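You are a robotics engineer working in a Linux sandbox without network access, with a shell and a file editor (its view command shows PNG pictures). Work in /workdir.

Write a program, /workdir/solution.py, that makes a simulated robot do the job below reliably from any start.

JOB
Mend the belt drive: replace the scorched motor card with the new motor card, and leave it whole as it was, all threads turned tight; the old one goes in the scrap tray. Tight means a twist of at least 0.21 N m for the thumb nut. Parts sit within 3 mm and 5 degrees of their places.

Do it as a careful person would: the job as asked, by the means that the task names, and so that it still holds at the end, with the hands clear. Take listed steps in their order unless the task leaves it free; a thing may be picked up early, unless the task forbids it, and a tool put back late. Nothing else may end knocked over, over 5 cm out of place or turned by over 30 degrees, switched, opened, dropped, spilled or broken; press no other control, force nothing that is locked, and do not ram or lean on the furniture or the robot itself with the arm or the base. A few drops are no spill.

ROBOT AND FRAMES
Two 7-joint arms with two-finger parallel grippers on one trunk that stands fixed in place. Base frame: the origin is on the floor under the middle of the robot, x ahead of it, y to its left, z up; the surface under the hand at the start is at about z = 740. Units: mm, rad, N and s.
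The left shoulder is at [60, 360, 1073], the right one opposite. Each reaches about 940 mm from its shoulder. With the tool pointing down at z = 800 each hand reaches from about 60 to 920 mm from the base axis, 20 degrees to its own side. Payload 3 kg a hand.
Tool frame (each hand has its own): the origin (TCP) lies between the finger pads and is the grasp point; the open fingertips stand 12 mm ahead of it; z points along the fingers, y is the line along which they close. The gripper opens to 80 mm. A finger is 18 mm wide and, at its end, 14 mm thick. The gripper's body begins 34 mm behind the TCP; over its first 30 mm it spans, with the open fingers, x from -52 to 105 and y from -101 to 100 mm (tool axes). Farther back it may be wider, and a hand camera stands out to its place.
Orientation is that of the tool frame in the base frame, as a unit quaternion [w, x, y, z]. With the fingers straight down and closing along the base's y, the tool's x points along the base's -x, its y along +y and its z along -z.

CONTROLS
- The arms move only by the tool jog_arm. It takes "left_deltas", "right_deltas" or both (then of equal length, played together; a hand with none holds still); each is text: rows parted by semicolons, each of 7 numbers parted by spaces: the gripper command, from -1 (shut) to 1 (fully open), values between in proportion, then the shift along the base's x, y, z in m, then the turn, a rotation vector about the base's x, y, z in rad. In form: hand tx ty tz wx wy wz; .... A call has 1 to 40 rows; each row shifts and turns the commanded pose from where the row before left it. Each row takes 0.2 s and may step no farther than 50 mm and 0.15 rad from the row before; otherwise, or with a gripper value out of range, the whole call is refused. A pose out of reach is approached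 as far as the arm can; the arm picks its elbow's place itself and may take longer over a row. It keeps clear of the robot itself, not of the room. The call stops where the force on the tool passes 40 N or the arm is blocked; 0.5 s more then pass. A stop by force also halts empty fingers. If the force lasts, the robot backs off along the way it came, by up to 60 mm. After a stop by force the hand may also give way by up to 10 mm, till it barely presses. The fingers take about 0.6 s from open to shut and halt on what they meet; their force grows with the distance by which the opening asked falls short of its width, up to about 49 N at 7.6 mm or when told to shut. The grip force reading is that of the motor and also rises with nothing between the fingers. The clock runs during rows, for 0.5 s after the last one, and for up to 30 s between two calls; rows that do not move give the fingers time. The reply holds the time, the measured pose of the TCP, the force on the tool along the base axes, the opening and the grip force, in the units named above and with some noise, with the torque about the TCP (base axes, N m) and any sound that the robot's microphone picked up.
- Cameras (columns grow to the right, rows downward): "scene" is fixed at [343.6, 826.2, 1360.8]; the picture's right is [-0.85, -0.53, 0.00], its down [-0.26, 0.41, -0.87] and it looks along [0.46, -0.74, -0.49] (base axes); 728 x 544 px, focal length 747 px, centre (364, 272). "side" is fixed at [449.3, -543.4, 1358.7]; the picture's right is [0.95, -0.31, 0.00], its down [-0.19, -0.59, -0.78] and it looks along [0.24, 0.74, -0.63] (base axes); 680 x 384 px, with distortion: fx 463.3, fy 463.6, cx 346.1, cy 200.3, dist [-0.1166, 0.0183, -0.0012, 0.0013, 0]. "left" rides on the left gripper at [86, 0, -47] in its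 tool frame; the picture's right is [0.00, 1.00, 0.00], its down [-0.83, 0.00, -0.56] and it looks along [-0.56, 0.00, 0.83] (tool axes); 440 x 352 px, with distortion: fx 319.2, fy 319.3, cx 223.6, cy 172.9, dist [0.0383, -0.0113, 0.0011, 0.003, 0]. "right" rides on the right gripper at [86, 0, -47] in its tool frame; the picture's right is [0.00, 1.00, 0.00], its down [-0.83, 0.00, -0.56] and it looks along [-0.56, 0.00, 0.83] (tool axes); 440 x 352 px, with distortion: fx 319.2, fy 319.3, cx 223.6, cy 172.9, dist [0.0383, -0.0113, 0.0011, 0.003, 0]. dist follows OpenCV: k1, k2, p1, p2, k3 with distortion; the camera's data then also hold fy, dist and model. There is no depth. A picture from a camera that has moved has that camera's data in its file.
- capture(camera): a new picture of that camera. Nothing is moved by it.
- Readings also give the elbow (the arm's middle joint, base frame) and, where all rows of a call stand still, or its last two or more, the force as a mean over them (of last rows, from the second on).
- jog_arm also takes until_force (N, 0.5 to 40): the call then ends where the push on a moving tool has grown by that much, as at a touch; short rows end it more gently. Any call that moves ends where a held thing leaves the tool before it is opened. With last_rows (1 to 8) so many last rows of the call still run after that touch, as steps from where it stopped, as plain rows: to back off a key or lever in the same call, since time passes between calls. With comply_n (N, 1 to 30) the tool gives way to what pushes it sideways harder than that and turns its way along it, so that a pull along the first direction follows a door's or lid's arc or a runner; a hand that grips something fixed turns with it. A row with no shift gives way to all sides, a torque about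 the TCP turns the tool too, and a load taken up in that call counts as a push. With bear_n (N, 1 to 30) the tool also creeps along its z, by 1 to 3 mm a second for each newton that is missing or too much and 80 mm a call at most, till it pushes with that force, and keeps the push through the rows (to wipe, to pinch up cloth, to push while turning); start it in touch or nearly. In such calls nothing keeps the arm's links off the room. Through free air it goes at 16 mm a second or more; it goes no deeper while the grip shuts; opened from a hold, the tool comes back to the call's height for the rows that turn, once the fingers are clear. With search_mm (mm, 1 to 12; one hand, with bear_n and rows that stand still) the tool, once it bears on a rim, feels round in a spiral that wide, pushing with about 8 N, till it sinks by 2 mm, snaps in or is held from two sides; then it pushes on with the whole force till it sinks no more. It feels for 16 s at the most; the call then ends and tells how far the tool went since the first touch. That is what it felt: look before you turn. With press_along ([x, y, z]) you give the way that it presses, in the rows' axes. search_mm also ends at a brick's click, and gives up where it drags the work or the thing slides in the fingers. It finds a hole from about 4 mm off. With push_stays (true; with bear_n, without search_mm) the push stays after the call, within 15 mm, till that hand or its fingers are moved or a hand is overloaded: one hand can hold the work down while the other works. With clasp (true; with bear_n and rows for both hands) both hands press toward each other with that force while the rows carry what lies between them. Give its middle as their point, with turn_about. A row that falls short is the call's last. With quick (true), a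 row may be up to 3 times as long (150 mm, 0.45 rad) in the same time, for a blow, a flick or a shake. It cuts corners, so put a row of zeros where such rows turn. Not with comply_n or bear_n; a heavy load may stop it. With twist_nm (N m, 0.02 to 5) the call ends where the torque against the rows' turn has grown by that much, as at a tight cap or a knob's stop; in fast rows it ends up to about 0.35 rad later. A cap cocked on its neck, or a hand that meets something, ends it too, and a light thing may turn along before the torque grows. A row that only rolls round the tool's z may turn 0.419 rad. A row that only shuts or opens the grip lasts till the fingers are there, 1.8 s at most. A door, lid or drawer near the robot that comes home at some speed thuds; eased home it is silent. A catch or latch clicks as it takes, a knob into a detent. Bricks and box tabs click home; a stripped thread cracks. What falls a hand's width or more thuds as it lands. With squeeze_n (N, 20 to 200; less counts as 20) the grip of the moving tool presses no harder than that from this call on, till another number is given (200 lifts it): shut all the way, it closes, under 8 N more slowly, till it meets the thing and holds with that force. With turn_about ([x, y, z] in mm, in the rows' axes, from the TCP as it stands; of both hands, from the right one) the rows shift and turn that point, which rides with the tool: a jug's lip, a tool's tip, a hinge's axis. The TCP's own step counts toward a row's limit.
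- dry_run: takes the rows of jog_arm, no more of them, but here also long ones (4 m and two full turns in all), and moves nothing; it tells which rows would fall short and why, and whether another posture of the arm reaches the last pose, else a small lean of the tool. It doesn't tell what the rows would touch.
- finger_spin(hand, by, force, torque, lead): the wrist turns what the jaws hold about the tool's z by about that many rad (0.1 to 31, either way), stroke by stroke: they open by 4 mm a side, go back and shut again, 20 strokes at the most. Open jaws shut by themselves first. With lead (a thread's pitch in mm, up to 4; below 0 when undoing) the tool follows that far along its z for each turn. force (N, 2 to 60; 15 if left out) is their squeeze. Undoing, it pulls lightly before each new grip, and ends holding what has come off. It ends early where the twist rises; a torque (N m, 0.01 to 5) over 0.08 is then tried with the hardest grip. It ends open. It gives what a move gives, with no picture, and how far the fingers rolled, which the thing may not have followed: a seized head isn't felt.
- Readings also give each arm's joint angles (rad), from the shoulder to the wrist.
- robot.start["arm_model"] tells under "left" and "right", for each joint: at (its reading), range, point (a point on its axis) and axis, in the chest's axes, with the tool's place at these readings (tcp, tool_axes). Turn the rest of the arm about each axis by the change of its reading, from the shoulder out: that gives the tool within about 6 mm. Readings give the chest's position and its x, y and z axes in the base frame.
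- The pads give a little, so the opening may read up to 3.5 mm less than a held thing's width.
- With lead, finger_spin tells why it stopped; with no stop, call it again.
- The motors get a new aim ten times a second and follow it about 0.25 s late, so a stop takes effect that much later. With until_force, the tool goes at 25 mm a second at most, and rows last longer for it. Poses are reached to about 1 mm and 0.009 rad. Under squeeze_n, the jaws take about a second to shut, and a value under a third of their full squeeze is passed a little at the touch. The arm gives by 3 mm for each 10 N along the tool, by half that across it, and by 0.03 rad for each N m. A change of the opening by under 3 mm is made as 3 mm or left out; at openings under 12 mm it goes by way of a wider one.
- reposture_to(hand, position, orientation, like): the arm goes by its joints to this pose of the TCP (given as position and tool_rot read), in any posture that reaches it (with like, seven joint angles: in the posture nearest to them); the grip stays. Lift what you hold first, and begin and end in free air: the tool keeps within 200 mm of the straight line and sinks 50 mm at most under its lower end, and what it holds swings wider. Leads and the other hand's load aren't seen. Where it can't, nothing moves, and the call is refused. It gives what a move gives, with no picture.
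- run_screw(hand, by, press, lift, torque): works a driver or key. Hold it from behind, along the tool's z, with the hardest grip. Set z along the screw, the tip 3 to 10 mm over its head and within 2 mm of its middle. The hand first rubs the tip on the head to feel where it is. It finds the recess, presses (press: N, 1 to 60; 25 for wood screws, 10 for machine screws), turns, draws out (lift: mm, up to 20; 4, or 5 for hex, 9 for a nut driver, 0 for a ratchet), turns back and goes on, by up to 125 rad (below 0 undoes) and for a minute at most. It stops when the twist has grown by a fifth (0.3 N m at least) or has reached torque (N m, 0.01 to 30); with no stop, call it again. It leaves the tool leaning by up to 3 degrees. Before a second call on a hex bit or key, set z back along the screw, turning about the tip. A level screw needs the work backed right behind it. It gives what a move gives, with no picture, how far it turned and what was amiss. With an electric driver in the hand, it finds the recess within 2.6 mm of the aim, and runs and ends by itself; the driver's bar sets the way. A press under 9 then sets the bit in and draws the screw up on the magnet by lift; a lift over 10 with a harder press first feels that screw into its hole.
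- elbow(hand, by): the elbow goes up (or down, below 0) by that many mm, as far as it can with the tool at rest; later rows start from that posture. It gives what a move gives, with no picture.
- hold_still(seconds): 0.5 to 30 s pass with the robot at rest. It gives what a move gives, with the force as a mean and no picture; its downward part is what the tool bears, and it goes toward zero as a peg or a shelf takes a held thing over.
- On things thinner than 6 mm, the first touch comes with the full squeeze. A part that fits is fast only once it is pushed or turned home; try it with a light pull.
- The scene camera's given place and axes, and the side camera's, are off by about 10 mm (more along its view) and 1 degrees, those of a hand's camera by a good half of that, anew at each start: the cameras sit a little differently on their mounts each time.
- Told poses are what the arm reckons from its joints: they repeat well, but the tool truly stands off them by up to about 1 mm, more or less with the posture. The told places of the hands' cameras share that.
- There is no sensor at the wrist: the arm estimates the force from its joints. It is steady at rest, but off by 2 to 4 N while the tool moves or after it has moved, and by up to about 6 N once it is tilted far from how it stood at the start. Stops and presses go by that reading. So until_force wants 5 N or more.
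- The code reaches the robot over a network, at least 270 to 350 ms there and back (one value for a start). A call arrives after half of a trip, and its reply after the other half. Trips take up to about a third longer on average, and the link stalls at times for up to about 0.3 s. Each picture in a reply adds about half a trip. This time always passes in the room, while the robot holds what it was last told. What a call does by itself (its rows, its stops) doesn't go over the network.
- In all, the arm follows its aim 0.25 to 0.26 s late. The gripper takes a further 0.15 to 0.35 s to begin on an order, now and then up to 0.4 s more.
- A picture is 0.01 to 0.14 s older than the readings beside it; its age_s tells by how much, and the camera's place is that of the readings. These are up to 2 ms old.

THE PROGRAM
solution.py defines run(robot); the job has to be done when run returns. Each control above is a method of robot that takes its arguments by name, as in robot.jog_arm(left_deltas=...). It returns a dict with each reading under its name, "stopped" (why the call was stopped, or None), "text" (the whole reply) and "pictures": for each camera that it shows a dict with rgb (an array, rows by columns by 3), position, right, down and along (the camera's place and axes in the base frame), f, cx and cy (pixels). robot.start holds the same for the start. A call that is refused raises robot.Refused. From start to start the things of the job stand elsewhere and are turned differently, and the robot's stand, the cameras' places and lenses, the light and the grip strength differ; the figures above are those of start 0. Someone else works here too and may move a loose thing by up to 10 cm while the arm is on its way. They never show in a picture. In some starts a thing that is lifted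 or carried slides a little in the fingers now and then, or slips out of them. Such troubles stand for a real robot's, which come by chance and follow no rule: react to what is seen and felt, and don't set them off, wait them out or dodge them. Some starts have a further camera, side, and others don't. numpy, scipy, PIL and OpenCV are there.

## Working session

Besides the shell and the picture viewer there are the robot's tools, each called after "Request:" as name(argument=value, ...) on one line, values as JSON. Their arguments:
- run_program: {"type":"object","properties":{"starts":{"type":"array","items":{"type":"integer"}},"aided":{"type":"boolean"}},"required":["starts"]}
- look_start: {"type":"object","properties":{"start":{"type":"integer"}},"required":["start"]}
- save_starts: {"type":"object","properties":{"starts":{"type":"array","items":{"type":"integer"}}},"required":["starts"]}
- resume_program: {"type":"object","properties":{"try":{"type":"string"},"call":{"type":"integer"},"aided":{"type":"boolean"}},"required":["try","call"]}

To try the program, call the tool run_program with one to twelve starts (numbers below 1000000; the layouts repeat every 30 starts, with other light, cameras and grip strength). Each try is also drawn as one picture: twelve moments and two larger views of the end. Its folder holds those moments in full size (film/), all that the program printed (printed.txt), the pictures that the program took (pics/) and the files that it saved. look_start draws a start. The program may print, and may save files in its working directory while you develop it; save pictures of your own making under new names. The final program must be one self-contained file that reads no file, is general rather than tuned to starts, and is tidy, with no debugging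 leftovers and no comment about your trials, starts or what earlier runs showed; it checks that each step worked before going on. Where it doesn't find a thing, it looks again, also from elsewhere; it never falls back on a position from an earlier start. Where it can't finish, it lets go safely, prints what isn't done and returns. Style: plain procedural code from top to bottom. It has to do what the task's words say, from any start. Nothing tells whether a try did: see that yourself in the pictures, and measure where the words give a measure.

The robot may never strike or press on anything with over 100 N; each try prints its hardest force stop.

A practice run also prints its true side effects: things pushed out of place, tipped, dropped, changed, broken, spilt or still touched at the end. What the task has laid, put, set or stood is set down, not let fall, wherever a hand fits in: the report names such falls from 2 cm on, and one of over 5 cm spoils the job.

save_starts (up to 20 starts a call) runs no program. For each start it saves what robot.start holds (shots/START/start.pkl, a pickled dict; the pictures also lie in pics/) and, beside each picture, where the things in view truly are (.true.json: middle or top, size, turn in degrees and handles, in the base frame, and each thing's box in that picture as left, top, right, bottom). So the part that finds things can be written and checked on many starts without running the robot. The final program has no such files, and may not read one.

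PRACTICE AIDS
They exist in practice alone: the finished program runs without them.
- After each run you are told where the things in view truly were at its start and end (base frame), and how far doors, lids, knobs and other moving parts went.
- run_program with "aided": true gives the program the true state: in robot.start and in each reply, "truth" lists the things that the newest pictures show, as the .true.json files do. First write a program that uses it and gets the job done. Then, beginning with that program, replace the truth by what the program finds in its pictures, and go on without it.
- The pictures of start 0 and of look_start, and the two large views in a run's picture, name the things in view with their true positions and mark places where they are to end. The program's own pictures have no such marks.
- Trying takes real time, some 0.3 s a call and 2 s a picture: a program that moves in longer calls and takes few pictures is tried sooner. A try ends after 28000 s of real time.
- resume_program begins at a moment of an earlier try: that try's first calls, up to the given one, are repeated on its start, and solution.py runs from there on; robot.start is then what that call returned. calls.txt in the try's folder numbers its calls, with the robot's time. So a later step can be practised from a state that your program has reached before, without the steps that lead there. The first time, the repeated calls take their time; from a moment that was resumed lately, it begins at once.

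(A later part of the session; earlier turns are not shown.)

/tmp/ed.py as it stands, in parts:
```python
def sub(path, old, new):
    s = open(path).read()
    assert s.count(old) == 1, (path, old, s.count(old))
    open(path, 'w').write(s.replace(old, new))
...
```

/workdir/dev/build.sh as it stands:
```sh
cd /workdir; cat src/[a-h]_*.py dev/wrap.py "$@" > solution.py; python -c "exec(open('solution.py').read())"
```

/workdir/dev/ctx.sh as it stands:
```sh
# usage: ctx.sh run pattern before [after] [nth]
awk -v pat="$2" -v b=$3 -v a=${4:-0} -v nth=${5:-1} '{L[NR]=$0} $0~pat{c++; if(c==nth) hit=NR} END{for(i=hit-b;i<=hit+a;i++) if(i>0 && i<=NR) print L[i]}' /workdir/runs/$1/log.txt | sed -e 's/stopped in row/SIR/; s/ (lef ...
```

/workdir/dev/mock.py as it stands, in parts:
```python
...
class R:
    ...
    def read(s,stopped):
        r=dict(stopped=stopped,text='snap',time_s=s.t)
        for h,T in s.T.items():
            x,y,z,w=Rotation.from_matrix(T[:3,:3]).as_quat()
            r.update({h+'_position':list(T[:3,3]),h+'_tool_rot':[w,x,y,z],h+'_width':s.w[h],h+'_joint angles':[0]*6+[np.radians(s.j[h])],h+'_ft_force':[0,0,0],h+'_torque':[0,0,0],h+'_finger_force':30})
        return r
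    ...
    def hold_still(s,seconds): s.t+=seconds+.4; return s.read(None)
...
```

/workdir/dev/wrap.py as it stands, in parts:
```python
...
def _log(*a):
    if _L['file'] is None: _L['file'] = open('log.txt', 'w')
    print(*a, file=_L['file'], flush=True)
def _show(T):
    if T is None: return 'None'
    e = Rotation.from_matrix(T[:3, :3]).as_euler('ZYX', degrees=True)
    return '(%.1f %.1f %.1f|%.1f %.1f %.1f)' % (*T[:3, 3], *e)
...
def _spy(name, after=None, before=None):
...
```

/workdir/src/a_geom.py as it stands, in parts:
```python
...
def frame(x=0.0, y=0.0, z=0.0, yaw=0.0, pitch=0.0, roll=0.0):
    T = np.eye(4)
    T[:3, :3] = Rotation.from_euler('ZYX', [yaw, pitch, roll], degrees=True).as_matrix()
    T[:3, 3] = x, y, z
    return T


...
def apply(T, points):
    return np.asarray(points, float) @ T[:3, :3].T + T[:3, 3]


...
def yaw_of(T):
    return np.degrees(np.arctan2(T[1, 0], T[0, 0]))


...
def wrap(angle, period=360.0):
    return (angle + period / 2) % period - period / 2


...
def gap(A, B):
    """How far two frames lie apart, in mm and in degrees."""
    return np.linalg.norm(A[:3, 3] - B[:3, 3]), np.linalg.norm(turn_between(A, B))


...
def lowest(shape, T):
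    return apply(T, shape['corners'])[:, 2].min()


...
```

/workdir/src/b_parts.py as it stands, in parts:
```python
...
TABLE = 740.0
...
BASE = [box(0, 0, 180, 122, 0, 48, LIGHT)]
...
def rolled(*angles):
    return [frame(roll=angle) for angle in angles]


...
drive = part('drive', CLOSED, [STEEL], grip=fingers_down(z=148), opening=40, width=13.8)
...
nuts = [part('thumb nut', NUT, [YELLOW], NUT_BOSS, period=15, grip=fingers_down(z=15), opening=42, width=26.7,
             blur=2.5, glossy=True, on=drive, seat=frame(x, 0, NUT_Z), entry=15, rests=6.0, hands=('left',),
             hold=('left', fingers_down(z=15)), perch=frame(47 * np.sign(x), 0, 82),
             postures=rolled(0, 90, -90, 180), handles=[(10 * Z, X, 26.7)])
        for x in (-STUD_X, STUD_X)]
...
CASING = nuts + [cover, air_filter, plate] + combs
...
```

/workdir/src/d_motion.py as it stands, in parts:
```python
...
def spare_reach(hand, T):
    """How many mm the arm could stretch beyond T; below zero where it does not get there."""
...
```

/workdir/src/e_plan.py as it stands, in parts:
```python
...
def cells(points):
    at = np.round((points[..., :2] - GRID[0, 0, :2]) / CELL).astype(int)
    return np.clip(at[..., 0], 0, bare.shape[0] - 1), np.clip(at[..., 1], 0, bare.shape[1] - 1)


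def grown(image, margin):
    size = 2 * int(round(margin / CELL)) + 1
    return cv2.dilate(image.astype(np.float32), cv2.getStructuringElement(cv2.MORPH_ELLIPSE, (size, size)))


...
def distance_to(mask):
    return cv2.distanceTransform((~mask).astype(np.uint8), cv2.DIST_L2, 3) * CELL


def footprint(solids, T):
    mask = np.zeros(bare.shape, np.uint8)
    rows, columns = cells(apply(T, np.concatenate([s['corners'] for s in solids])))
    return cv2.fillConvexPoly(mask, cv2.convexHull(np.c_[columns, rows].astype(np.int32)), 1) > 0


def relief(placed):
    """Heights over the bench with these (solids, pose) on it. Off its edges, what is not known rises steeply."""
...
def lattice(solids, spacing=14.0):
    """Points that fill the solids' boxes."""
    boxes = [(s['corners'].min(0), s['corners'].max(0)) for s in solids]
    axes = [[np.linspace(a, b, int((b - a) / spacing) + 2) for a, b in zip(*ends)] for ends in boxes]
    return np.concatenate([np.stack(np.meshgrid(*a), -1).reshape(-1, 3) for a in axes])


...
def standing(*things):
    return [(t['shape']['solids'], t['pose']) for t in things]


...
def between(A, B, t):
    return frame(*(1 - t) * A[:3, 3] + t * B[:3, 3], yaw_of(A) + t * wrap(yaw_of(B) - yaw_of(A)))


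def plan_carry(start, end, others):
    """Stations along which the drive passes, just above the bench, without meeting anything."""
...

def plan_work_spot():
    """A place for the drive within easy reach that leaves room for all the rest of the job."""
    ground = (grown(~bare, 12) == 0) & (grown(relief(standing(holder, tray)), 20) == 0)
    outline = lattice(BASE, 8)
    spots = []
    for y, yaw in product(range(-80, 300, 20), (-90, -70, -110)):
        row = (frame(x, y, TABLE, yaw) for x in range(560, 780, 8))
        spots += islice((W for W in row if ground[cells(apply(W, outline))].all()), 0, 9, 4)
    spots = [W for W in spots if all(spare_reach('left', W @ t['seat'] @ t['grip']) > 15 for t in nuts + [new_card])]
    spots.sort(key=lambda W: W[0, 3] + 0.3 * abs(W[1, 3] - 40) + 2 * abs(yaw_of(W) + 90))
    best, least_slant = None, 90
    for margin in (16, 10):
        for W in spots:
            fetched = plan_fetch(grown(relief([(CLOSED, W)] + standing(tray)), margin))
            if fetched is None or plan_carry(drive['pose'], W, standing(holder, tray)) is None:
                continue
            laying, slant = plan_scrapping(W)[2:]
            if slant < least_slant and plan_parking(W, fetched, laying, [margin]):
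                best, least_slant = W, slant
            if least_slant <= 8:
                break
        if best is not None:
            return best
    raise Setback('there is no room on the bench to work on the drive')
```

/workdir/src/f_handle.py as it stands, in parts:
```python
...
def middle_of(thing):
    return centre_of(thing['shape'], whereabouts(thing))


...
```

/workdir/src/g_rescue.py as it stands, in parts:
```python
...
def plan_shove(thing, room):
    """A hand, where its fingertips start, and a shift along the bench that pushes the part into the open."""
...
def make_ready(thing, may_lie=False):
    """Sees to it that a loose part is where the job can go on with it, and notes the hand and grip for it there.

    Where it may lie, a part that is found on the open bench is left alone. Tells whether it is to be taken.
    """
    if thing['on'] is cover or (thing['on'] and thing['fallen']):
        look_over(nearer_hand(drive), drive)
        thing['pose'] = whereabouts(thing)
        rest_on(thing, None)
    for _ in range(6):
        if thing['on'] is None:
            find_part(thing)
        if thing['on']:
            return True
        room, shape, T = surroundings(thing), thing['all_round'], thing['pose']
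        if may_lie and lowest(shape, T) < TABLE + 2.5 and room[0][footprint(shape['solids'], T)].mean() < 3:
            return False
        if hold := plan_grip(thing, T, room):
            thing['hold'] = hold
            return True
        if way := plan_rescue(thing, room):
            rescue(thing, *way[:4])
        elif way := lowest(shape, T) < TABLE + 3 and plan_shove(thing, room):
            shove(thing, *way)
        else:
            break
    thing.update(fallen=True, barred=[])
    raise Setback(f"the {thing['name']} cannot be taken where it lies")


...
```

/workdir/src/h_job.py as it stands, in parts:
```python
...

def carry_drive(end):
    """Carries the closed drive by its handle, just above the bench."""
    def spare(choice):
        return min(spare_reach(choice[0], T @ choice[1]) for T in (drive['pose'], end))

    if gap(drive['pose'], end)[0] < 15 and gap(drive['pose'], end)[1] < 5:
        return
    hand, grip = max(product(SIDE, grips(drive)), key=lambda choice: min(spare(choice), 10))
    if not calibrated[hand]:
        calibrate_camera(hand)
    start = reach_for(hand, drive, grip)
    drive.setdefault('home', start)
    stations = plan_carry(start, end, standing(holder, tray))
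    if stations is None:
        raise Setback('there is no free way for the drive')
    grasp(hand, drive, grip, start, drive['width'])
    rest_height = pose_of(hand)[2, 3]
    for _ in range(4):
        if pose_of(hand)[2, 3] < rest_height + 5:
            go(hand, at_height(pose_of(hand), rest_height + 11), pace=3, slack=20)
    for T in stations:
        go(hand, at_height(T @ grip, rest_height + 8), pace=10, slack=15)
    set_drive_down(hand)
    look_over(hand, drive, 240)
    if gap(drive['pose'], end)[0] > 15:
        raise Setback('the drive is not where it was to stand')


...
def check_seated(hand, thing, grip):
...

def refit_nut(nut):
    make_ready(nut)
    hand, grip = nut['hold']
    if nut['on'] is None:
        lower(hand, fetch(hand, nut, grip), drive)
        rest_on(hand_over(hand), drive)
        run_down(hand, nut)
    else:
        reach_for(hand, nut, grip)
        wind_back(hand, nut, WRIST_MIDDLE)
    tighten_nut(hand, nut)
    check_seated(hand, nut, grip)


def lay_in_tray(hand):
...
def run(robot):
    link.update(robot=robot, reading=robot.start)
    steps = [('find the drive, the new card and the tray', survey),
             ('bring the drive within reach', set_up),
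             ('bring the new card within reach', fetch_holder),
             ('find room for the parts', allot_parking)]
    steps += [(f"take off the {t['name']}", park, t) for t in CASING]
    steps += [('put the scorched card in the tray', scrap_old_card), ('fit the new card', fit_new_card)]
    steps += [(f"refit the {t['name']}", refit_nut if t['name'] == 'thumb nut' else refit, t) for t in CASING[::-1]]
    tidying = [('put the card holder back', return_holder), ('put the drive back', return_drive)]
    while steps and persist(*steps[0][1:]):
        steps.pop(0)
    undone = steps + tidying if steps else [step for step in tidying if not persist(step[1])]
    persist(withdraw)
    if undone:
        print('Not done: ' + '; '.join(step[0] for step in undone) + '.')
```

```bash
cd /workdir; cp -r src dev/src_bak7; cat /tmp/ed.py; cat dev/wrap.py; cat dev/mock.py dev/mock_extra.py
```

```text
def sub(path, old, new):
    s = open(path).read()
    assert s.count(old) == 1, (path, old, s.count(old))
    open(path, 'w').write(s.replace(old, new))
def between(path, a, b, new):
    s = open(path).read()
    i = s.index(a); j = s.index(b, i) if b else len(s)
    open(path, 'w').write(s[:i] + new + s[j:])


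# ---- development wrapper (not part of the final program)
import pickle as _pk, time as _time, sys as _sys, traceback as _tb
np.set_printoptions(precision=2, suppress=True, linewidth=220)
_L = dict(n=0, t0=_time.time(), file=None, truth=[], calls=0, goal={}, t=0)
def _log(*a):
    if _L['file'] is None: _L['file'] = open('log.txt', 'w')
    print(*a, file=_L['file'], flush=True)
def _show(T):
    if T is None: return 'None'
    e = Rotation.from_matrix(T[:3, :3]).as_euler('ZYX', degrees=True)
    return '(%.1f %.1f %.1f|%.1f %.1f %.1f)' % (*T[:3, 3], *e)
def _who(k=2):
    f = _sys._getframe(k); out = []
    while f and len(out) < 5:
        if not f.f_code.co_name.startswith(('_', '<')) and f.f_code.co_name not in ('send', 'run', 'call', 'photograph', 'persist', 'view_from') and f.f_globals is globals(): out.append(f.f_code.co_name)
        f = f.f_back
    return '<'.join(out[:3])
def _state():
    return dict(things=[dict({k: v for k, v in t.items() if k in ('pose', 'home', 'hold', 'place', 'name', 'drawn', 'fallen', 'barred')}, on=t['on'] and t['on']['name']) for t in THINGS],
                mount=dict(mount_error), calibrated=dict(calibrated), jaws=dict(jaws),
                held={h: v and dict(v, thing=[t is v['thing'] for t in THINGS].index(True)) for h, v in held.items()})
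class _Robot:
    def __init__(s, r): s.r = r; s.start = r.start; s.Refused = r.Refused
    def __getattr__(s, name):
        def call(**kw):
            try: r = getattr(s.r, name)(**kw)
            except s.Refused as e: _log('REFUSED', name, e, _who()); raise
            _L['calls'] += 1
            if name == 'capture':
                _L['n'] += 1; h = kw['camera']
                _pk.dump(dict(pic=r['pictures'][h], hand=h, truth=r.get('truth'), who=_who(), tool=pose_of(h), opening=link['reading'].get(h + '_width'), state=_state()), open('p%03d.pkl' % _L['n'], 'wb'))
                _L['truth'] = r.get('truth') or []
                _log('#%d PIC %d %s' % (_L['calls'], _L['n'], h), _who())
            elif 'time_s' in r:
                h = kw.get('hand') or ('left' if 'left_deltas' in kw else 'right')
                ex = [l[:150].replace('the force on the tool changed by as much as was asked', 'FORCE').replace("; the commanded pose now lies on the row's line", '') for l in r['text'].split('\n') if not l.startswith(('left_', 'right_', 'time_s', 'chest', 'stops so')) and 'joints allow' not in l]
                link['reading'] = r; _L['t'] = r['time_s']
                P = pose_of(h); lean, yaw = attitude(h, P); G = _L['goal'].get(h, P)
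                _log('#%d %.0f/%.0f %s %s' % (_L['calls'], r['time_s'], _time.time() - _L['t0'], h[0], _who()), r[h + '_position'], 'y%.0f l%.0f' % (yaw, np.linalg.norm(lean)),
                     'e %.1f %.1f %.1f|%.1f %.1f %.1f' % (*(P - G)[:3, 3], *turn_between(G, P)), 'F %.0f %.0f %.0f' % tuple(r[h + '_ft_force']), 'Tz', r[h + '_torque'][2], 'w', r[h + '_width'], r[h + '_finger_force'],
                     'j%.0f %.0f %.0f %.0f' % tuple(np.degrees(r[h + '_joint angles'])[[0, 1, 2, 6]]), ex or '')
            return r
        return call
def _truth(*names):
    for t in _L['truth']:
        if not names or any(n in t['name'] for n in names): _log('     TRUE', t['name'], t.get('centre', t.get('top')), t.get('yaw'), t.get('tilt'), t.get('foot_top_z'))
def _spy(name, after=None, before=None):
    f = globals()[name]
    def _g(*a, **k):
        if before: before(*a, **k)
        r = f(*a, **k)
        if after: after(r, *a, **k)
        return r
    _g.__name__ = name
    globals()[name] = _g
_TN = {'drive': 'chassis', 'card holder': 'holder', 'scrap tray': 'scrap', 'scorched card': 'scorched', 'new card': 'motor card', 'air filter': 'filter', 'fan plate': 'plate', 'card comb': 'comb', 'thumb nut': 'nut', 'cover': 'cover'}
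def _setgoal(hand, steps, **k): _L['goal'][hand] = steps[-1][1]
_spy('send', before=_setgoal)
def _fit_after(r, *a, **k): _L['fit'] = r; _L.setdefault('fits', []).append(r)
_spy('fit', _fit_after)
def _like_after(r, *a, **k): _L['like'] = r
_spy('likeness', _like_after)
def _rec(r, view, thing):
    _log('   recognise', thing['name'], r, _show(thing['pose']), 'edge %.2f like %.2f share %.2f' % (_L['fit'][1], *_L['like'])); _truth(_TN[thing['name']])
_spy('recognise', _rec)
_spy('seek', lambda r, v, t: _log('   seek', t['name'], r, _show(t['pose'])))
def _mg(r, hand):
    _log('   grasp', held[hand]['thing']['name'], held[hand]['slide'], ['%.2f' % f[1] for f in _L['fits'][-4:]], _show(pose_of(hand) @ held[hand]['grasp'])); _truth(_TN[held[hand]['thing']['name']])
_spy('measure_grasp', _mg)
_spy('grasp', lambda r, h, t, g, T, w: _log('   took', t['name'], _show(T), held[h]['slide']))
_spy('calibrate', lambda r, v, *a: _log('   calibrate', _show(mount_error[v[0]['hand']]), _show(r[0]), '%.2f' % r[1]))
def _cs(r, h, t, g): _log('   seated', t['name'], r, _L['fit'][0], '%.2f' % _L['fit'][1]); _truth(_TN[t['name']])
_spy('check_seated', _cs)
_spy('locate', lambda r, v, t, p, l: (_log('   locate', t['name'], len(v), len(p), '%.2f' % r[0], _show(r[1])), _truth(_TN[t['name']])))
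_spy('descend', lambda r, h, t, g, o: t['on'] is None and _log('   close-up', t['name'], '%.2f %.2f' % _L['like']))
_spy('plan_rescue', lambda r, t, room: _log('   rescue', t['name'], r and (r[0], 'pinch', _show(t['pose'] @ r[1]), r[2], 'target', _show(r[3]), 'tool', _show(r[3] @ r[1]))))
_spy('plan_work_spot', lambda r: _log('   work spot', _show(r)))
def _step(step, *a):
    _L['step'] = _L.get('step', -1) + 1
    _log('==== STEP %d %s %s t=%.0f call=%d' % (_L['step'], step.__name__, a[0]['name'] if a and isinstance(a[0], dict) else '', _L['t'], _L['calls']))
    _pk.dump(dict(_state(), bare=bare, strange=strange, call=_L['calls']), open('state%02d.pkl' % _L['step'], 'wb'))
_spy('persist', before=_step)
_print = print
def print(*a, **k):
    _print(*a, **k)
    if 'file' not in k: _log('!!!!', *a)
_run = run
def run(robot):
    try: _run(_Robot(robot))
    except Exception: _log(_tb.format_exc()); raise
    finally: _print('sim %.0f real %.0f calls %d pics %d' % (_L['t'], _time.time() - _L['t0'], _L['calls'], _L['n']))
def _apply_state(S):
    byname = {t['name']: t for t in THINGS}
    for t, d in zip(THINGS, S['things']):
        t.update({k: v for k, v in d.items() if k != 'on'}); t['on'] = d['on'] and byname[d['on']]
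        if 'parking' in d: t.update(hold=d['parking'][:2], place=None if 'nut' in t['name'] else d['parking'][2])
    rest_on(cover, cover['on']); mount_error.update(S['mount']); calibrated.update(S['calibrated']); jaws.update(S['jaws'])
    for h, v in S['held'].items(): held[h] = v and dict(dict(width=THINGS[v['thing']]['width']), **dict(v, thing=THINGS[v['thing']]))
    if 'bare' in S: bare[:], strange[:] = S['bare'], S['strange']
def _restore(robot, path):
    link.update(robot=robot, reading=robot.start); S = _pk.load(open('/workdir/runs/' + path, 'rb')); _apply_state(S); _L['calls'] = S.get('call', 0)
_spy('plan_shove', lambda r, t, room: _log('   shove', t['name'], r and (r[0], _show(r[1]), r[2])))
# kinematic mock: catches Python errors in the flow
import sys,glob,pickle,os
src=''.join(open(f).read() for f in sorted(glob.glob('/workdir/src/[a-h]_*.py'))); exec(compile(src,'src','exec'))
_w=open('/workdir/dev/wrap.py').read(); exec(_w[_w.index('def _apply_state'):_w.index('def _restore')])
run_name=sys.argv[1] if len(sys.argv)>1 else '014_start0'
PIC=pickle.load(open(f'/workdir/runs/{run_name}/p001.pkl','rb'))['pic']
class R:
    class Refused(Exception): pass
    def __init__(s):
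        s.T={h:idle_pose(h) for h in SIDE}; s.w={h:80 for h in SIDE}; s.j={h:0.0 for h in SIDE}; s.t=0; s.n=0; s.start=s.read(None)
    def read(s,stopped):
        r=dict(stopped=stopped,text='snap',time_s=s.t)
        for h,T in s.T.items():
            x,y,z,w=Rotation.from_matrix(T[:3,:3]).as_quat()
            r.update({h+'_position':list(T[:3,3]),h+'_tool_rot':[w,x,y,z],h+'_width':s.w[h],h+'_joint angles':[0]*6+[np.radians(s.j[h])],h+'_ft_force':[0,0,0],h+'_torque':[0,0,0],h+'_finger_force':30})
        return r
    def jog_arm(s,**k):
        h='left' if 'left_deltas' in k else 'right'; rows=[list(map(float,r.split())) for r in k[h+'_deltas'].split(';')]; assert len(rows)<=40
        s.n+=1; s.t+=0.9
        if k.get('until_force')==6 and sys._getframe(3).f_code.co_name=='lower': return s.read('force')
        for g,*d in rows:
            d=np.array(d); assert np.linalg.norm(d[:3])<=.0501 and abs(g)<=1,(d,g)
            roll=abs(d[3:]@s.T[h][:3,2])/max(np.linalg.norm(d[3:]),1e-9)>.999
            assert np.linalg.norm(d[3:])<=(.419 if roll else .1501),d
            s.T[h]=moved(turned(s.T[h],np.degrees(d[3:])),*d[:3]*1000); s.j[h]+=np.degrees(d[5]); s.t+=.2
            if spare_reach(h,s.T[h])<0 and not roll: print('   out of reach',h,s.T[h][:3,3].round(),round(spare_reach(h,s.T[h])),sys._getframe(3).f_code.co_name)
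            w=(g+1)*40
            if w<1 and s.w[h]>(held[h]['thing']['width'] if held[h] else -1)+.01:
                f=sys._getframe(); w=0
                while f:
                    if f.f_code.co_name in('grasp','stroke'): w=f.f_locals.get('width') or f.f_locals.get('nut')['width']; break
                    if f.f_code.co_name=='fetch_holder': w=31.5; break
                    f=f.f_back
                s.w[h]=max(w,0) if s.w[h]>w+5 or w else s.w[h]
            elif w>=1: s.w[h]=w
        r=s.read('twist' if 'twist_nm' in k or (k.get('until_force')==6 and sys._getframe(3).f_code.co_name=='lower') else None); r[h+'_torque']=[0,0,0.4*(s.w[h]<30)]; return r
    def capture(s,camera):
        C=s.T[camera]@MOUNT; s.t+=.5
        return dict(pictures={camera:dict(PIC,right=C[:3,0],down=C[:3,1],along=C[:3,2],position=C[:3,3])})
    def hold_still(s,seconds): s.t+=seconds+.4; return s.read(None)
def survey():
    _apply_state(pickle.load(open(f'/workdir/runs/{run_name}/state01.pkl','rb'))); calibrated.update(left=True,right=True)
def search(view,shape,guesses,radius,keep=3): return guesses[0],0.9
_fit=fit
def fit(views,shape,place,sigma,reaches=(1,),x=None):
    _fit(views,shape,place,sigma,reaches[-1:],x); return (np.zeros(len(sigma)) if x is None else x),0.9
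_lk=likeness
def likeness(view,shape,T): _lk(view,shape,T); return 0.8,1.0
_p=persist
def persist(step,*a):
    r=link['robot']; print('%5.0f %4d'%(r.t,r.n),step.__name__,a[0]['name'] if a and isinstance(a[0],dict) else ''); return _p(step,*a)
if len(sys.argv)>2: exec(open(sys.argv[2]).read())
r=R(); run(r); print('end',r.t,r.n)
def chart(view,things): pass
```

```bash
cd /workdir; cat > /tmp/p1.py <<'EOF'
exec(open('/tmp/ed.py').read())
between('src/e_plan.py', 'def plan_work_spot():', '    best, least_slant = None, 90', '''def work_spots(others):
    """Places for the drive, clear of the others, at which the left hand reaches its nuts and the card's slot."""
    ground = (grown(~bare, 12) == 0) & (grown(relief(others), 20) == 0)
    outline = lattice(BASE, 8)
    spots = []
    for y, yaw in product(range(-80, 300, 20), (-90, -70, -110)):
        row = (frame(x, y, TABLE, yaw) for x in range(560, 780, 8))
        spots += islice((W for W in row if ground[cells(apply(W, outline))].all()), 0, 9, 4)
    return [W for W in spots if all(spare_reach('left', W @ t['seat'] @ t['grip']) > 15 for t in nuts + [new_card])]


def plan_side_step(thing):
    """A place for the drive that leaves a part on the bench much more room than it has now, or None."""
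    def room(W):
        return min(distance_to(footprint(BASE, W))[cells(middle_of(thing))], 130)

    others, start = standing(holder, tray, thing), drive['pose']
    spots = sorted(work_spots(others), key=lambda W: 0.1 * sum(gap(start, W)) - room(W))
    return [W for W in spots if room(W) > room(start) + 30 and plan_carry(start, W, others)][:1]


def plan_work_spot():
    """A place for the drive within easy reach that leaves room for all the rest of the job."""
    spots = sorted(work_spots(standing(holder, tray)),
                   key=lambda W: W[0, 3] + 0.3 * abs(W[1, 3] - 40) + 2 * abs(yaw_of(W) + 90))
''')
sub('src/e_plan.py', '''leaves a part on the bench much more room than it has now, or None."""''', '''leaves a part on the bench much more room than it has now: one, or none."""''')
sub('src/g_rescue.py', '''        elif way := lowest(shape, T) < TABLE + 3 and plan_shove(thing, room):
''', '''        elif lowest(shape, T) > TABLE + 3:
            break
        elif way := any(nut['tight'] for nut in nuts) and plan_side_step(thing):
            carry_drive(*way, thing)
        elif way := plan_shove(thing, room):
''')
sub('src/h_job.py', 'def carry_drive(end):\n    """Carries the closed drive by its handle, just above the bench."""', 'def carry_drive(end, *loose):\n    """Carries the closed drive by its handle, just above the bench and round any loose parts."""')
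sub('src/h_job.py', "stations = plan_carry(start, end, standing(holder, tray))", "stations = plan_carry(start, end, standing(holder, tray, *loose))")
sub('src/b_parts.py', "postures=rolled(0, 90, -90, 180), handles=[(10 * Z, X, 26.7)])", "postures=rolled(0, 90, -90, 180), handles=[(10 * Z, X, 26.7)], tight=False, tries=0)")
sub('src/h_job.py', '''def refit_nut(nut):
    make_ready(nut)
''', '''def refit_nut():
    """Refits one of the nuts. If they give trouble, they are tried by turns."""
    nut = min(nuts, key=lambda n: (n['tight'], n['on'] is not drive, n['tries'], n['on'] is None))
    nut['tries'] += 1
    make_ready(nut)
''')
sub('src/h_job.py', '''    check_seated(hand, nut, grip)
''', '''    check_seated(hand, nut, grip)
    nut['tight'] = True
''')
sub('src/h_job.py', '''    steps += [(f"refit the {t['name']}", refit_nut if t['name'] == 'thumb nut' else refit, t) for t in CASING[::-1]]
''', '''    steps += [(f"refit the {t['name']}", refit, t) for t in CASING[:1:-1]] + [('refit a thumb nut', refit_nut)] * 2
''')
sub('dev/mock.py', "    def hold_still(", "    def finger_spin(s,hand,**k): s.t+=8; s.w[hand]=35; return dict(s.read('twist'),**{'fingers rolled':0.1})\n    def hold_still(")
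sub('dev/wrap.py', "'fallen', 'barred')", "'fallen', 'barred', 'tight', 'tries')")
open('dev/wrap.py','a').write("_spy('plan_side_step', lambda r, t: _log('   side step', t['name'], [_show(W) for W in r]))\n")
EOF
python /tmp/p1.py && python dev/mock.py 014_start37 dev/mock_extra.py | grep -v "\-1000"; grep -h "finger_spin\|rolled" runs/02[345]*/log.txt | head -5 | cut -c1-400
```

```text
    0    0 survey 
    0    0 set_up 
   32   12 fetch_holder 
   55   22 allot_parking 
   58   23 park thumb nut
  147   50 park thumb nut
  235   78 park cover
  265   91 park air filter
  299  104 park fan plate
  330  117 park card comb
  368  130 park card comb
  408  143 scrap_old_card 
  449  157 fit_new_card 
  512  178 refit card comb
  558  195 refit card comb
  607  212 refit fan plate
  655  229 refit air filter
  695  245 refit cover
  741  262 refit_nut 
  800  282 refit_nut 
  856  302 return_holder 
  878  308 return_drive 
  910  320 withdraw 
end 914.4000000000304 322
#167 328/630 l  [623.4, 116.4, 883.4] y-75 l0 e 0.2 -0.5 -2.0|0.0 -0.1 -4.5 F 3 -1 0 Tz 0.06 w 42.8 0.1 j13 26 11 -47 ['fingers rolled: 2.094', 'strokes: 4', 'stopped: the twist at the wrist rose to the torque asked for']
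fingers rolled: 2.094
#54 163/121 l spin [624.1, 116.2, 883.6] y-144 l0 e -0.4 -1.3 -2.6|-0.0 -0.1 -84.2 F 0 -1 -0 Tz 0.09 w 42.8 0.2 j2 27 22 -111 ['fingers rolled: 5.166', 'strokes: 5', 'stopped: the twist at the wrist rose to the torque asked for']
XX spin {'by': 8, 'force': 20, 'torque': 0.33} 37s ['fingers rolled: 5.166', 'strokes: 5', 'stopped: the twist at the wrist rose to the torque asked for'] {'stopped': 'the twist at the wrist rose to the torque asked for', 'fingers rolled': 5.166, 'strokes': 5} [624.1, 116.2, 883.6] j-111 (-128.0, [624.0, 116.0, 878.0], -90.0)
#56 191/174 l spin [623.8, 117.1, 884.6] y-87 l0 e -0.7 -0.4 -1.6|0.0 -0.1 -27.4 F 1 0 -1 Tz 0.07 w 42.1 0.0 j10 26 14 -58 ['fingers rolled: 2.164', 'strokes: 4', 'stopped: the twist at the wrist rose to the torque asked for']
```

```bash
cd /workdir; sh dev/build.sh
```

```text
(no output)
```

Request:
run_program(starts=[43,44,47,48,49,55,56,57,58], aided=true)

```text
start 43: the program ran to its end; ended at 1226 s after 483 calls; force stops 0; side effects: none; picture: runs/027_start43/film.png
truly, at the start (base frame, mm): drive chassis middle [769.0, 107.0, 810.0], turned -112.0 degrees; drive cover middle [769.0, 107.0, 842.0], turned -112.0 degrees; motor card middle [774.0, 396.0, 781.0], turned -82.0 degrees; thumb nut middle [798.0, 179.0, 878.0], turned -112.0 degrees; thumb nut middle [740.0, 36.0, 878.0], turned -112.0 degrees; scrap top [756.0, -166.0, 744.0], turned -83.0 degrees; scrap tray middle [756.0, -166.0, 752.0], turned -83.0 degrees; card holder middle [774.0, 396.0, 752.0], turned -82.0 degrees
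truly, at the end (base frame, mm): drive chassis middle [769.0, 108.0, 810.0], turned -112.0 degrees; drive cover middle [769.0, 107.0, 842.0], turned -112.0 degrees; motor card middle [769.0, 107.0, 791.0], turned -112.0 degrees; thumb nut middle [798.0, 179.0, 878.0], turned -111.0 degrees; thumb nut middle [740.0, 36.0, 878.0], turned -86.0 degrees; scorched motor card middle [776.0, -167.0, 747.0], turned -81.0 degrees; scrap top [756.0, -166.0, 744.0], turned -83.0 degrees; loupe middle [610.0, -680.0, 767.0], turned -90.0 degrees; swab tube middle [618.0, -750.0, 782.0], turned -90.0 degrees
sim 1226 real 2079 calls 483 pics 100

start 44: the program ran to its end; ended at 1267 s after 504 calls; force stops 0; side effects: none; picture: runs/027_start44/film.png
truly, at the start (base frame, mm): drive chassis middle [756.0, 147.0, 810.0], turned -67.0 degrees; drive cover middle [756.0, 147.0, 842.0], turned -67.0 degrees; motor card middle [918.0, 299.0, 781.0], turned -115.0 degrees; thumb nut middle [726.0, 218.0, 878.0], turned -67.0 degrees; thumb nut middle [785.0, 75.0, 878.0], turned -67.0 degrees; scrap top [793.0, -229.0, 744.0], turned -57.0 degrees; scrap tray middle [793.0, -229.0, 752.0], turned -57.0 degrees
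truly, at the end (base frame, mm): drive chassis middle [755.0, 147.0, 810.0], turned -67.0 degrees; drive cover middle [756.0, 147.0, 842.0], turned -67.0 degrees; motor card middle [755.0, 147.0, 791.0], turned -67.0 degrees; thumb nut middle [725.0, 217.0, 878.0], turned -58.0 degrees; thumb nut middle [786.0, 76.0, 878.0], turned -44.0 degrees; scorched motor card middle [810.0, -218.0, 747.0], turned -58.0 degrees; scrap top [793.0, -229.0, 744.0], turned -57.0 degrees
Setback: the card comb slipped out of the fingers.
sim 1267 real 2073 calls 504 pics 106

start 47: the program ran to its end; ended at 1253 s after 496 calls; force stops 0; side effects: none; picture: runs/027_start47/film.png
truly, at the start (base frame, mm): drive chassis middle [760.0, 70.0, 810.0], turned -69.0 degrees; drive cover middle [760.0, 70.0, 842.0], turned -69.0 degrees; motor card middle [817.0, 366.0, 781.0], turned -57.0 degrees; thumb nut middle [732.0, 142.0, 878.0], turned -69.0 degrees; thumb nut middle [787.0, -2.0, 878.0], turned -69.0 degrees; scrap top [876.0, -295.0, 744.0], turned -62.0 degrees
truly, at the end (base frame, mm): drive chassis middle [758.0, 71.0, 810.0], turned -69.0 degrees; drive cover middle [758.0, 71.0, 842.0], turned -70.0 degrees; motor card middle [758.0, 71.0, 791.0], turned -69.0 degrees; thumb nut middle [731.0, 143.0, 878.0], turned -67.0 degrees; thumb nut middle [785.0, -1.0, 878.0], turned -47.0 degrees; scorched motor card middle [894.0, -287.0, 747.0], turned -59.0 degrees; scrap top [876.0, -295.0, 744.0], turned -62.0 degrees
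Setback: the air filter did not come down flat.
Setback: the fingers missed the fan plate.
sim 1253 real 2136 calls 496 pics 108

start 48: the program ran to its end; ended at 1423 s after 590 calls; force stops 0; side effects: none; picture: runs/027_start48/film.png
truly, at the start (base frame, mm): drive chassis middle [743.0, 113.0, 810.0], turned -68.0 degrees; drive cover middle [743.0, 113.0, 842.0], turned -68.0 degrees; motor card middle [800.0, 481.0, 781.0], turned -98.0 degrees; thumb nut middle [714.0, 184.0, 878.0], turned -68.0 degrees; thumb nut middle [772.0, 41.0, 878.0], turned -68.0 degrees; scrap top [840.0, -188.0, 744.0], turned -86.0 degrees; scrap tray middle [840.0, -188.0, 752.0], turned -86.0 degrees
truly, at the end (base frame, mm): drive chassis middle [744.0, 114.0, 810.0], turned -69.0 degrees; drive cover middle [744.0, 114.0, 842.0], turned -69.0 degrees; motor card middle [744.0, 114.0, 791.0], turned -69.0 degrees; thumb nut middle [716.0, 186.0, 878.0], turned -62.0 degrees; thumb nut middle [772.0, 42.0, 878.0], turned -56.0 degrees; scorched motor card middle [859.0, -190.0, 747.0], turned -84.0 degrees; scrap top [840.0, -188.0, 744.0], turned -86.0 degrees; loupe middle [610.0, -630.0, 767.0], turned -90.0 degrees; swab tube middle [618.0, -700.0, 782.0], turned -90.0 degrees; air blower middle [683.0, -635.0, 801.0], turned -90.0 degrees
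Setback: the card comb did not come down flat.
sim 1422 real 2612 calls 590 pics 117

start 49: the program ran to its end; ended at 2494 s after 1463 calls; force stops 0; side effects: none; picture: runs/027_start49/film.png
truly, at the start (base frame, mm): drive chassis middle [768.0, 50.0, 810.0], turned -112.0 degrees; drive cover middle [768.0, 50.0, 842.0], turned -112.0 degrees; motor card middle [730.0, 357.0, 781.0], turned -82.0 degrees; thumb nut middle [797.0, 121.0, 878.0], turned -112.0 degrees; thumb nut middle [739.0, -21.0, 878.0], turned -112.0 degrees; scrap top [790.0, -160.0, 744.0], turned 19.0 degrees; card holder middle [730.0, 357.0, 752.0], turned -82.0 degrees; scrap tray middle [790.0, -160.0, 752.0], turned 19.0 degrees
truly, at the end (base frame, mm): drive chassis middle [625.0, 39.0, 810.0], turned -91.0 degrees; fan plate middle [625.0, 40.0, 842.0], turned -91.0 degrees; air filter middle [625.0, 39.0, 856.0], turned -91.0 degrees; drive cover middle [633.0, -407.0, 794.0], turned -90.0 degrees; motor card middle [625.0, 39.0, 791.0], turned -91.0 degrees; thumb nut middle [630.0, -360.0, 830.0], turned -47.0 degrees; thumb nut middle [630.0, -453.0, 830.0], turned -34.0 degrees; scorched motor card middle [781.0, -142.0, 747.0], turned 20.0 degrees; scrap top [790.0, -160.0, 744.0], turned 19.0 degrees
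Setback: the cover does not come to rest in its place.
Setback: the cover does not come to rest in its place.
Setback: the cover does not come to rest in its place.
Setback: the cover does not come to rest in its place.
Setback: the cover does not come to rest in its place.
Setback: the cover does not come to rest in its place.
Setback: the cover does not come to rest in its place.
Setback: the cover does not come to rest in its place.
Not done: refit the cover; refit a thumb nut; refit a thumb nut; put the card holder back; put the drive back.
sim 2494 real 5565 calls 1463 pics 268

start 55: the program ran to its end; ended at 1243 s after 477 calls; force stops 0; side effects: none; picture: runs/027_start55/film.png
truly, at the start (base frame, mm): drive chassis middle [729.0, 76.0, 810.0], turned -55.0 degrees; drive cover middle [729.0, 76.0, 842.0], turned -55.0 degrees; motor card middle [829.0, 305.0, 781.0], turned -73.0 degrees; thumb nut middle [685.0, 139.0, 878.0], turned -55.0 degrees; thumb nut middle [773.0, 12.0, 878.0], turned -55.0 degrees; scrap top [765.0, -191.0, 744.0], turned -55.0 degrees; scrap tray middle [765.0, -191.0, 752.0], turned -55.0 degrees; card holder middle [829.0, 305.0, 752.0], turned -73.0 degrees
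truly, at the end (base frame, mm): drive chassis middle [729.0, 76.0, 810.0], turned -54.0 degrees; drive cover middle [729.0, 76.0, 842.0], turned -55.0 degrees; motor card middle [729.0, 76.0, 791.0], turned -54.0 degrees; thumb nut middle [684.0, 138.0, 878.0], turned -46.0 degrees; thumb nut middle [774.0, 13.0, 878.0], turned -30.0 degrees; scorched motor card middle [781.0, -180.0, 747.0], turned -54.0 degrees; scrap top [765.0, -191.0, 744.0], turned -55.0 degrees; loupe middle [610.0, -680.0, 767.0], turned -90.0 degrees; swab tube middle [618.0, -750.0, 782.0], turned -90.0 degrees
sim 1243 real 2081 calls 477 pics 100

start 56: the program ran to its end; ended at 1466 s after 601 calls; force stops 7, the hardest at 40 N; side effects: none; picture: runs/027_start56/film.png
truly, at the start (base frame, mm): drive chassis middle [752.0, 233.0, 810.0], turned -96.0 degrees; drive cover middle [752.0, 233.0, 842.0], turned -96.0 degrees; motor card middle [913.0, 255.0, 781.0], turned -110.0 degrees; thumb nut middle [759.0, 309.0, 878.0], turned -96.0 degrees; thumb nut middle [744.0, 156.0, 878.0], turned -96.0 degrees; scrap top [809.0, -51.0, 744.0], turned 44.0 degrees; scrap tray middle [809.0, -51.0, 752.0], turned 44.0 degrees
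truly, at the end (base frame, mm): drive chassis middle [751.0, 233.0, 810.0], turned -96.0 degrees; drive cover middle [752.0, 233.0, 842.0], turned -96.0 degrees; motor card middle [751.0, 233.0, 791.0], turned -96.0 degrees; thumb nut middle [759.0, 310.0, 878.0], turned -86.0 degrees; thumb nut middle [743.0, 157.0, 878.0], turned -92.0 degrees; scorched motor card middle [801.0, -36.0, 747.0], turned 38.0 degrees; scrap top [809.0, -51.0, 744.0], turned 44.0 degrees
Setback: the card holder is not back in its place.
Setback: the card holder is not back in its place.
sim 1466 real 2501 calls 601 pics 123

start 57: the program ran to its end; ended at 1304 s after 526 calls; force stops 0; side effects: none; picture: runs/027_start57/film.png
truly, at the start (base frame, mm): drive chassis middle [712.0, 152.0, 810.0], turned -81.0 degrees; drive cover middle [712.0, 152.0, 842.0], turned -81.0 degrees; motor card middle [723.0, 501.0, 781.0], turned -53.0 degrees; thumb nut middle [700.0, 228.0, 878.0], turned -81.0 degrees; thumb nut middle [723.0, 76.0, 878.0], turned -81.0 degrees; scrap top [874.0, -139.0, 744.0], turned -124.0 degrees
truly, at the end (base frame, mm): drive chassis middle [712.0, 153.0, 810.0], turned -81.0 degrees; drive cover middle [712.0, 153.0, 842.0], turned -81.0 degrees; motor card middle [712.0, 153.0, 791.0], turned -81.0 degrees; thumb nut middle [701.0, 229.0, 878.0], turned -76.0 degrees; thumb nut middle [724.0, 77.0, 878.0], turned -78.0 degrees; scorched motor card middle [881.0, -163.0, 747.0], turned -126.0 degrees; scrap top [874.0, -139.0, 744.0], turned -124.0 degrees; loupe middle [610.0, -630.0, 767.0], turned -90.0 degrees; swab tube middle [618.0, -700.0, 782.0], turned -90.0 degrees; air blower middle [683.0, -635.0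, 801.0], turned -90.0 degrees
Setback: the thumb nut did not come down flat.
Setback: the fan plate slipped out of the fingers.
sim 1304 real 2295 calls 526 pics 110

start 58: the program ran to its end; ended at 1486 s after 615 calls; force stops 0; side effects: none; picture: runs/027_start58/film.png
truly, at the start (base frame, mm): drive chassis middle [738.0, 157.0, 810.0], turned -81.0 degrees; drive cover middle [738.0, 157.0, 842.0], turned -81.0 degrees; motor card middle [749.0, 441.0, 781.0], turned -84.0 degrees; thumb nut middle [725.0, 233.0, 878.0], turned -81.0 degrees; thumb nut middle [751.0, 81.0, 878.0], turned -81.0 degrees; scrap top [793.0, -94.0, 744.0], turned -59.0 degrees; scrap tray middle [793.0, -94.0, 752.0], turned -59.0 degrees; card holder middle [749.0, 441.0, 752.0], turned -84.0 degrees
truly, at the end (base frame, mm): drive chassis middle [737.0, 159.0, 810.0], turned -81.0 degrees; drive cover middle [738.0, 159.0, 842.0], turned -81.0 degrees; motor card middle [737.0, 159.0, 791.0], turned -81.0 degrees; thumb nut middle [725.0, 235.0, 878.0], turned -90.0 degrees; thumb nut middle [749.0, 83.0, 878.0], turned -75.0 degrees; scorched motor card middle [811.0, -84.0, 747.0], turned -59.0 degrees; scrap top [793.0, -94.0, 744.0], turned -59.0 degrees; loupe middle [610.0, -630.0, 767.0], turned -90.0 degrees; swab tube middle [618.0, -700.0, 782.0], turned -90.0 degrees; air blower middle [683.0, -635.0, 801.0], turned -90.0 degrees
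Setback: the cover slipped out of the fingers.
Setback: the card comb is no longer between the fingers.
sim 1486 real 2598 calls 615 pics 125
```

```bash
cd /workdir; grep -n "STEP\|!!!!" runs/027_start49/log.txt | cut -c1-120 | head -30; sh dev/ctx.sh 027_start49 'STEP 17' 0 34 1 210
```

```text
1:==== STEP 0 survey  t=0 call=0
24:==== STEP 1 set_up  t=32 call=16
56:==== STEP 2 fetch_holder  t=85 call=39
62:==== STEP 3 allot_parking  t=94 call=42
65:==== STEP 4 park thumb nut t=98 call=44
100:==== STEP 5 park thumb nut t=195 call=73
136:==== STEP 6 park cover t=289 call=103
160:==== STEP 7 park air filter t=328 call=119
184:==== STEP 8 park fan plate t=364 call=135
208:==== STEP 9 park card comb t=399 call=151
233:==== STEP 10 park card comb t=440 call=167
259:==== STEP 11 scrap_old_card  t=474 call=183
293:==== STEP 12 fit_new_card  t=524 call=204
338:==== STEP 13 refit card comb t=588 call=230
414:==== STEP 14 refit card comb t=666 call=275
457:==== STEP 15 refit fan plate t=715 call=299
497:==== STEP 16 refit air filter t=769 call=322
538:==== STEP 17 refit cover t=812 call=346
722:!!!! Setback: the cover does not come to rest in its place.
915:!!!! Setback: the cover does not come to rest in its place.
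1095:!!!! Setback: the cover does not come to rest in its place.
1283:!!!! Setback: the cover does not come to rest in its place.
1471:!!!! Setback: the cover does not come to rest in its place.
1657:!!!! Setback: the cover does not come to rest in its place.
1848:!!!! Setback: the cover does not come to rest in its place.
2036:!!!! Setback: the cover does not come to rest in its place.
2037:==== STEP 18 withdraw  t=2471 call=1454
2049:!!!! Not done: refit the cover; refit a thumb nut; refit a thumb nut; put the card holder back; put the drive back.
==== STEP 17 refit cover t=812 call=346
#347 l go<travel<travel [399.9, 520.4, 1098.7] y-0 l1 e -0.1 0.4 -1.3|-0.5 -0.3 -0.1 F 1 -2 -1 Tz 0.03 w 79.5 0.1 j-33 
#348 r go<travel<find_part [598.7, -404.8, 979.8] y-5 l10 e 0.1 -0.4 0.9|-0.2 0.0 -0.1 F 1 0 -0 Tz 0.12 w 80.0 0.1 j1 
#349 PIC 77 right find_part<make_ready<refit
   recognise cover True (632.0 -407.5 740.0|-89.7 0.0 0.0) edge 0.99 like 0.49 share 1.00
     TRUE drive cover [633.0, -407.0, 794.0] -90.0 0 [740.0, 848.0]
#350 r go<travel<inspect [625.0, 38.4, 977.8] y88 l0 e -0.8 0.0 -0.2|-0.2 0.3 0.2 F -0 -0 0 Tz -0.03 w 80.0 0.0 j-43 
#351 PIC 78 right inspect<fetch<refit
   recognise drive True (625.4 42.2 740.0|-90.6 0.0 0.0) edge 0.64 like 0.94 share 0.78
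     TRUE drive chassis [625.0, 39.0, 810.0] -91.0 0 [740.0, 881.0]
#352 r go<travel<reach_for [632.7, -406.8, 934.4] y90 l0 e 0.7 0.7 -0.6|0.3 -0.3 -0.4 F 1 1 1 Tz 0.17 w 80.0 0.1 j-90 
#353 PIC 79 right reach_for<pick<fetch
   recognise cover True (632.6 -407.6 740.0|-89.7 0.0 0.0) edge 0.98 like 0.54 share 0.71
     TRUE drive cover [633.0, -407.0, 794.0] -90.0 0 [740.0, 848.0]
#354 r go<descend<reach_for [633.5, -406.6, 900.2] y90 l0 e 0.9 1.0 0.2|-0.3 0.2 0.1 F 1 -1 1 Tz 0.04 w 40.0 0.0 j-88 
#355 r go<settle<descend [631.9, -409.0, 862.1] y90 l0 e -0.7 -1.4 0.1|0.2 0.2 0.2 F -0 -1 0 Tz 0.1 w 40.0 0.1 j-87 
#356 r go<settle<descend [632.1, -407.4, 862.2] y90 l0 e -0.5 0.2 0.2|-0.1 -0.2 -0.1 F -0 1 1 Tz 0.0 w 40.0 0.1 j-86 
#357 r feel<sink<descend [632.3, -408.0, 839.5] y90 l0 e 0.2 -0.6 -0.5|0.0 0.0 0.0 F -0 -0 0 Tz 0.09 w 40.0 0.1 j-85 
#358 PIC 80 right descend<reach_for<pick
   close-up cover 0.61 0.48
#359 r set_jaws<grasp<pick [632.6, -408.0, 839.4] y90 l0 e 0.3 0.0 -0.1|0.0 0.0 0.0 F 0 -0 -0 Tz -0.04 w 13.9 42.0 j-85 
   took cover (632.6 -407.6 740.0|-89.7 0.0 0.0) [-0.37  0.   -0.6   0.   -0.08  0.  ]
#360 r feel<lift<pick [632.3, -407.4, 849.6] y90 l0 e -0.3 0.6 0.2|0.0 0.0 -0.0 F 0 -0 -5 Tz -0.04 w 13.9 42.0 j-86 
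#361 r go<lift<pick [632.9, -407.7, 1009.1] y90 l0 e 0.6 -0.3 -0.6|0.0 0.0 0.0 F 0 0 -5 Tz 0.09 w 13.9 41.9 j-92 
#362 PIC 81 right measure_grasp<pick<fetch
   grasp cover [-0.03  0.7  -0.51 -0.21  0.12 -0.15] ['0.96', '0.96', '0.96', '0.15'] (632.3 -408.0 909.6|-89.7 -0.2 0.0)
     TRUE drive cover [633.0, -407.0, 964.0] -90.0 0 [909.0, 1018.0]
#363 r go<travel<lower [624.9, 42.4, 1009.0] y90 l0 e -1.2 0.2 -0.5|0.0 -0.1 0.6 F 0 -1 -5 Tz 0.07 w 13.9 41.9 j-44 
#364 PIC 82 right measure_grasp<lower<put
   grasp cover [-0.19  0.15 -1.66 -0.15  0.2   0.42] ['0.96', '0.96', '0.24', '0.16'] (625.0 42.5 910.7|-90.6 -0.0 0.2)
     TRUE drive cover [625.0, 43.0, 965.0] -91.0 0 [910.0, 1019.0]
#365 r go<settle<lower [625.8, 42.7, 940.5] y89 l0 e 0.3 0.7 1.2|-0.1 -0.1 -0.5 F -1 -0 -4 Tz 0.11 w 13.9 42.2 j-42 
#366 r go<settle<lower [625.7, 41.8, 938.6] y90 l0 e 0.2 -0.2 -0.7|0.1 0.3 -0.2 F -0 -0 -4 Tz 0.06 w 13.9 42.1 j-43 
#367 r feel<sink<lower [626.2, 41.5, 934.1] y90 l0 e 0.5 -0.3 49.8|-0.5 -0.2 -0.1 F 1 -1 -3 Tz 0.11 w 13.9 41.6 j-42 ['SIR 7: FORCE
#368 r feel<sink<lower [626.4, 41.1, 934.0] y90 l0 e 0.2 -0.4 49.7|0.3 -0.0 0.0 F -0 -1 -2 Tz 0.12 w 13.9 42.5 j-42 ['SIR 6: FORCE
```

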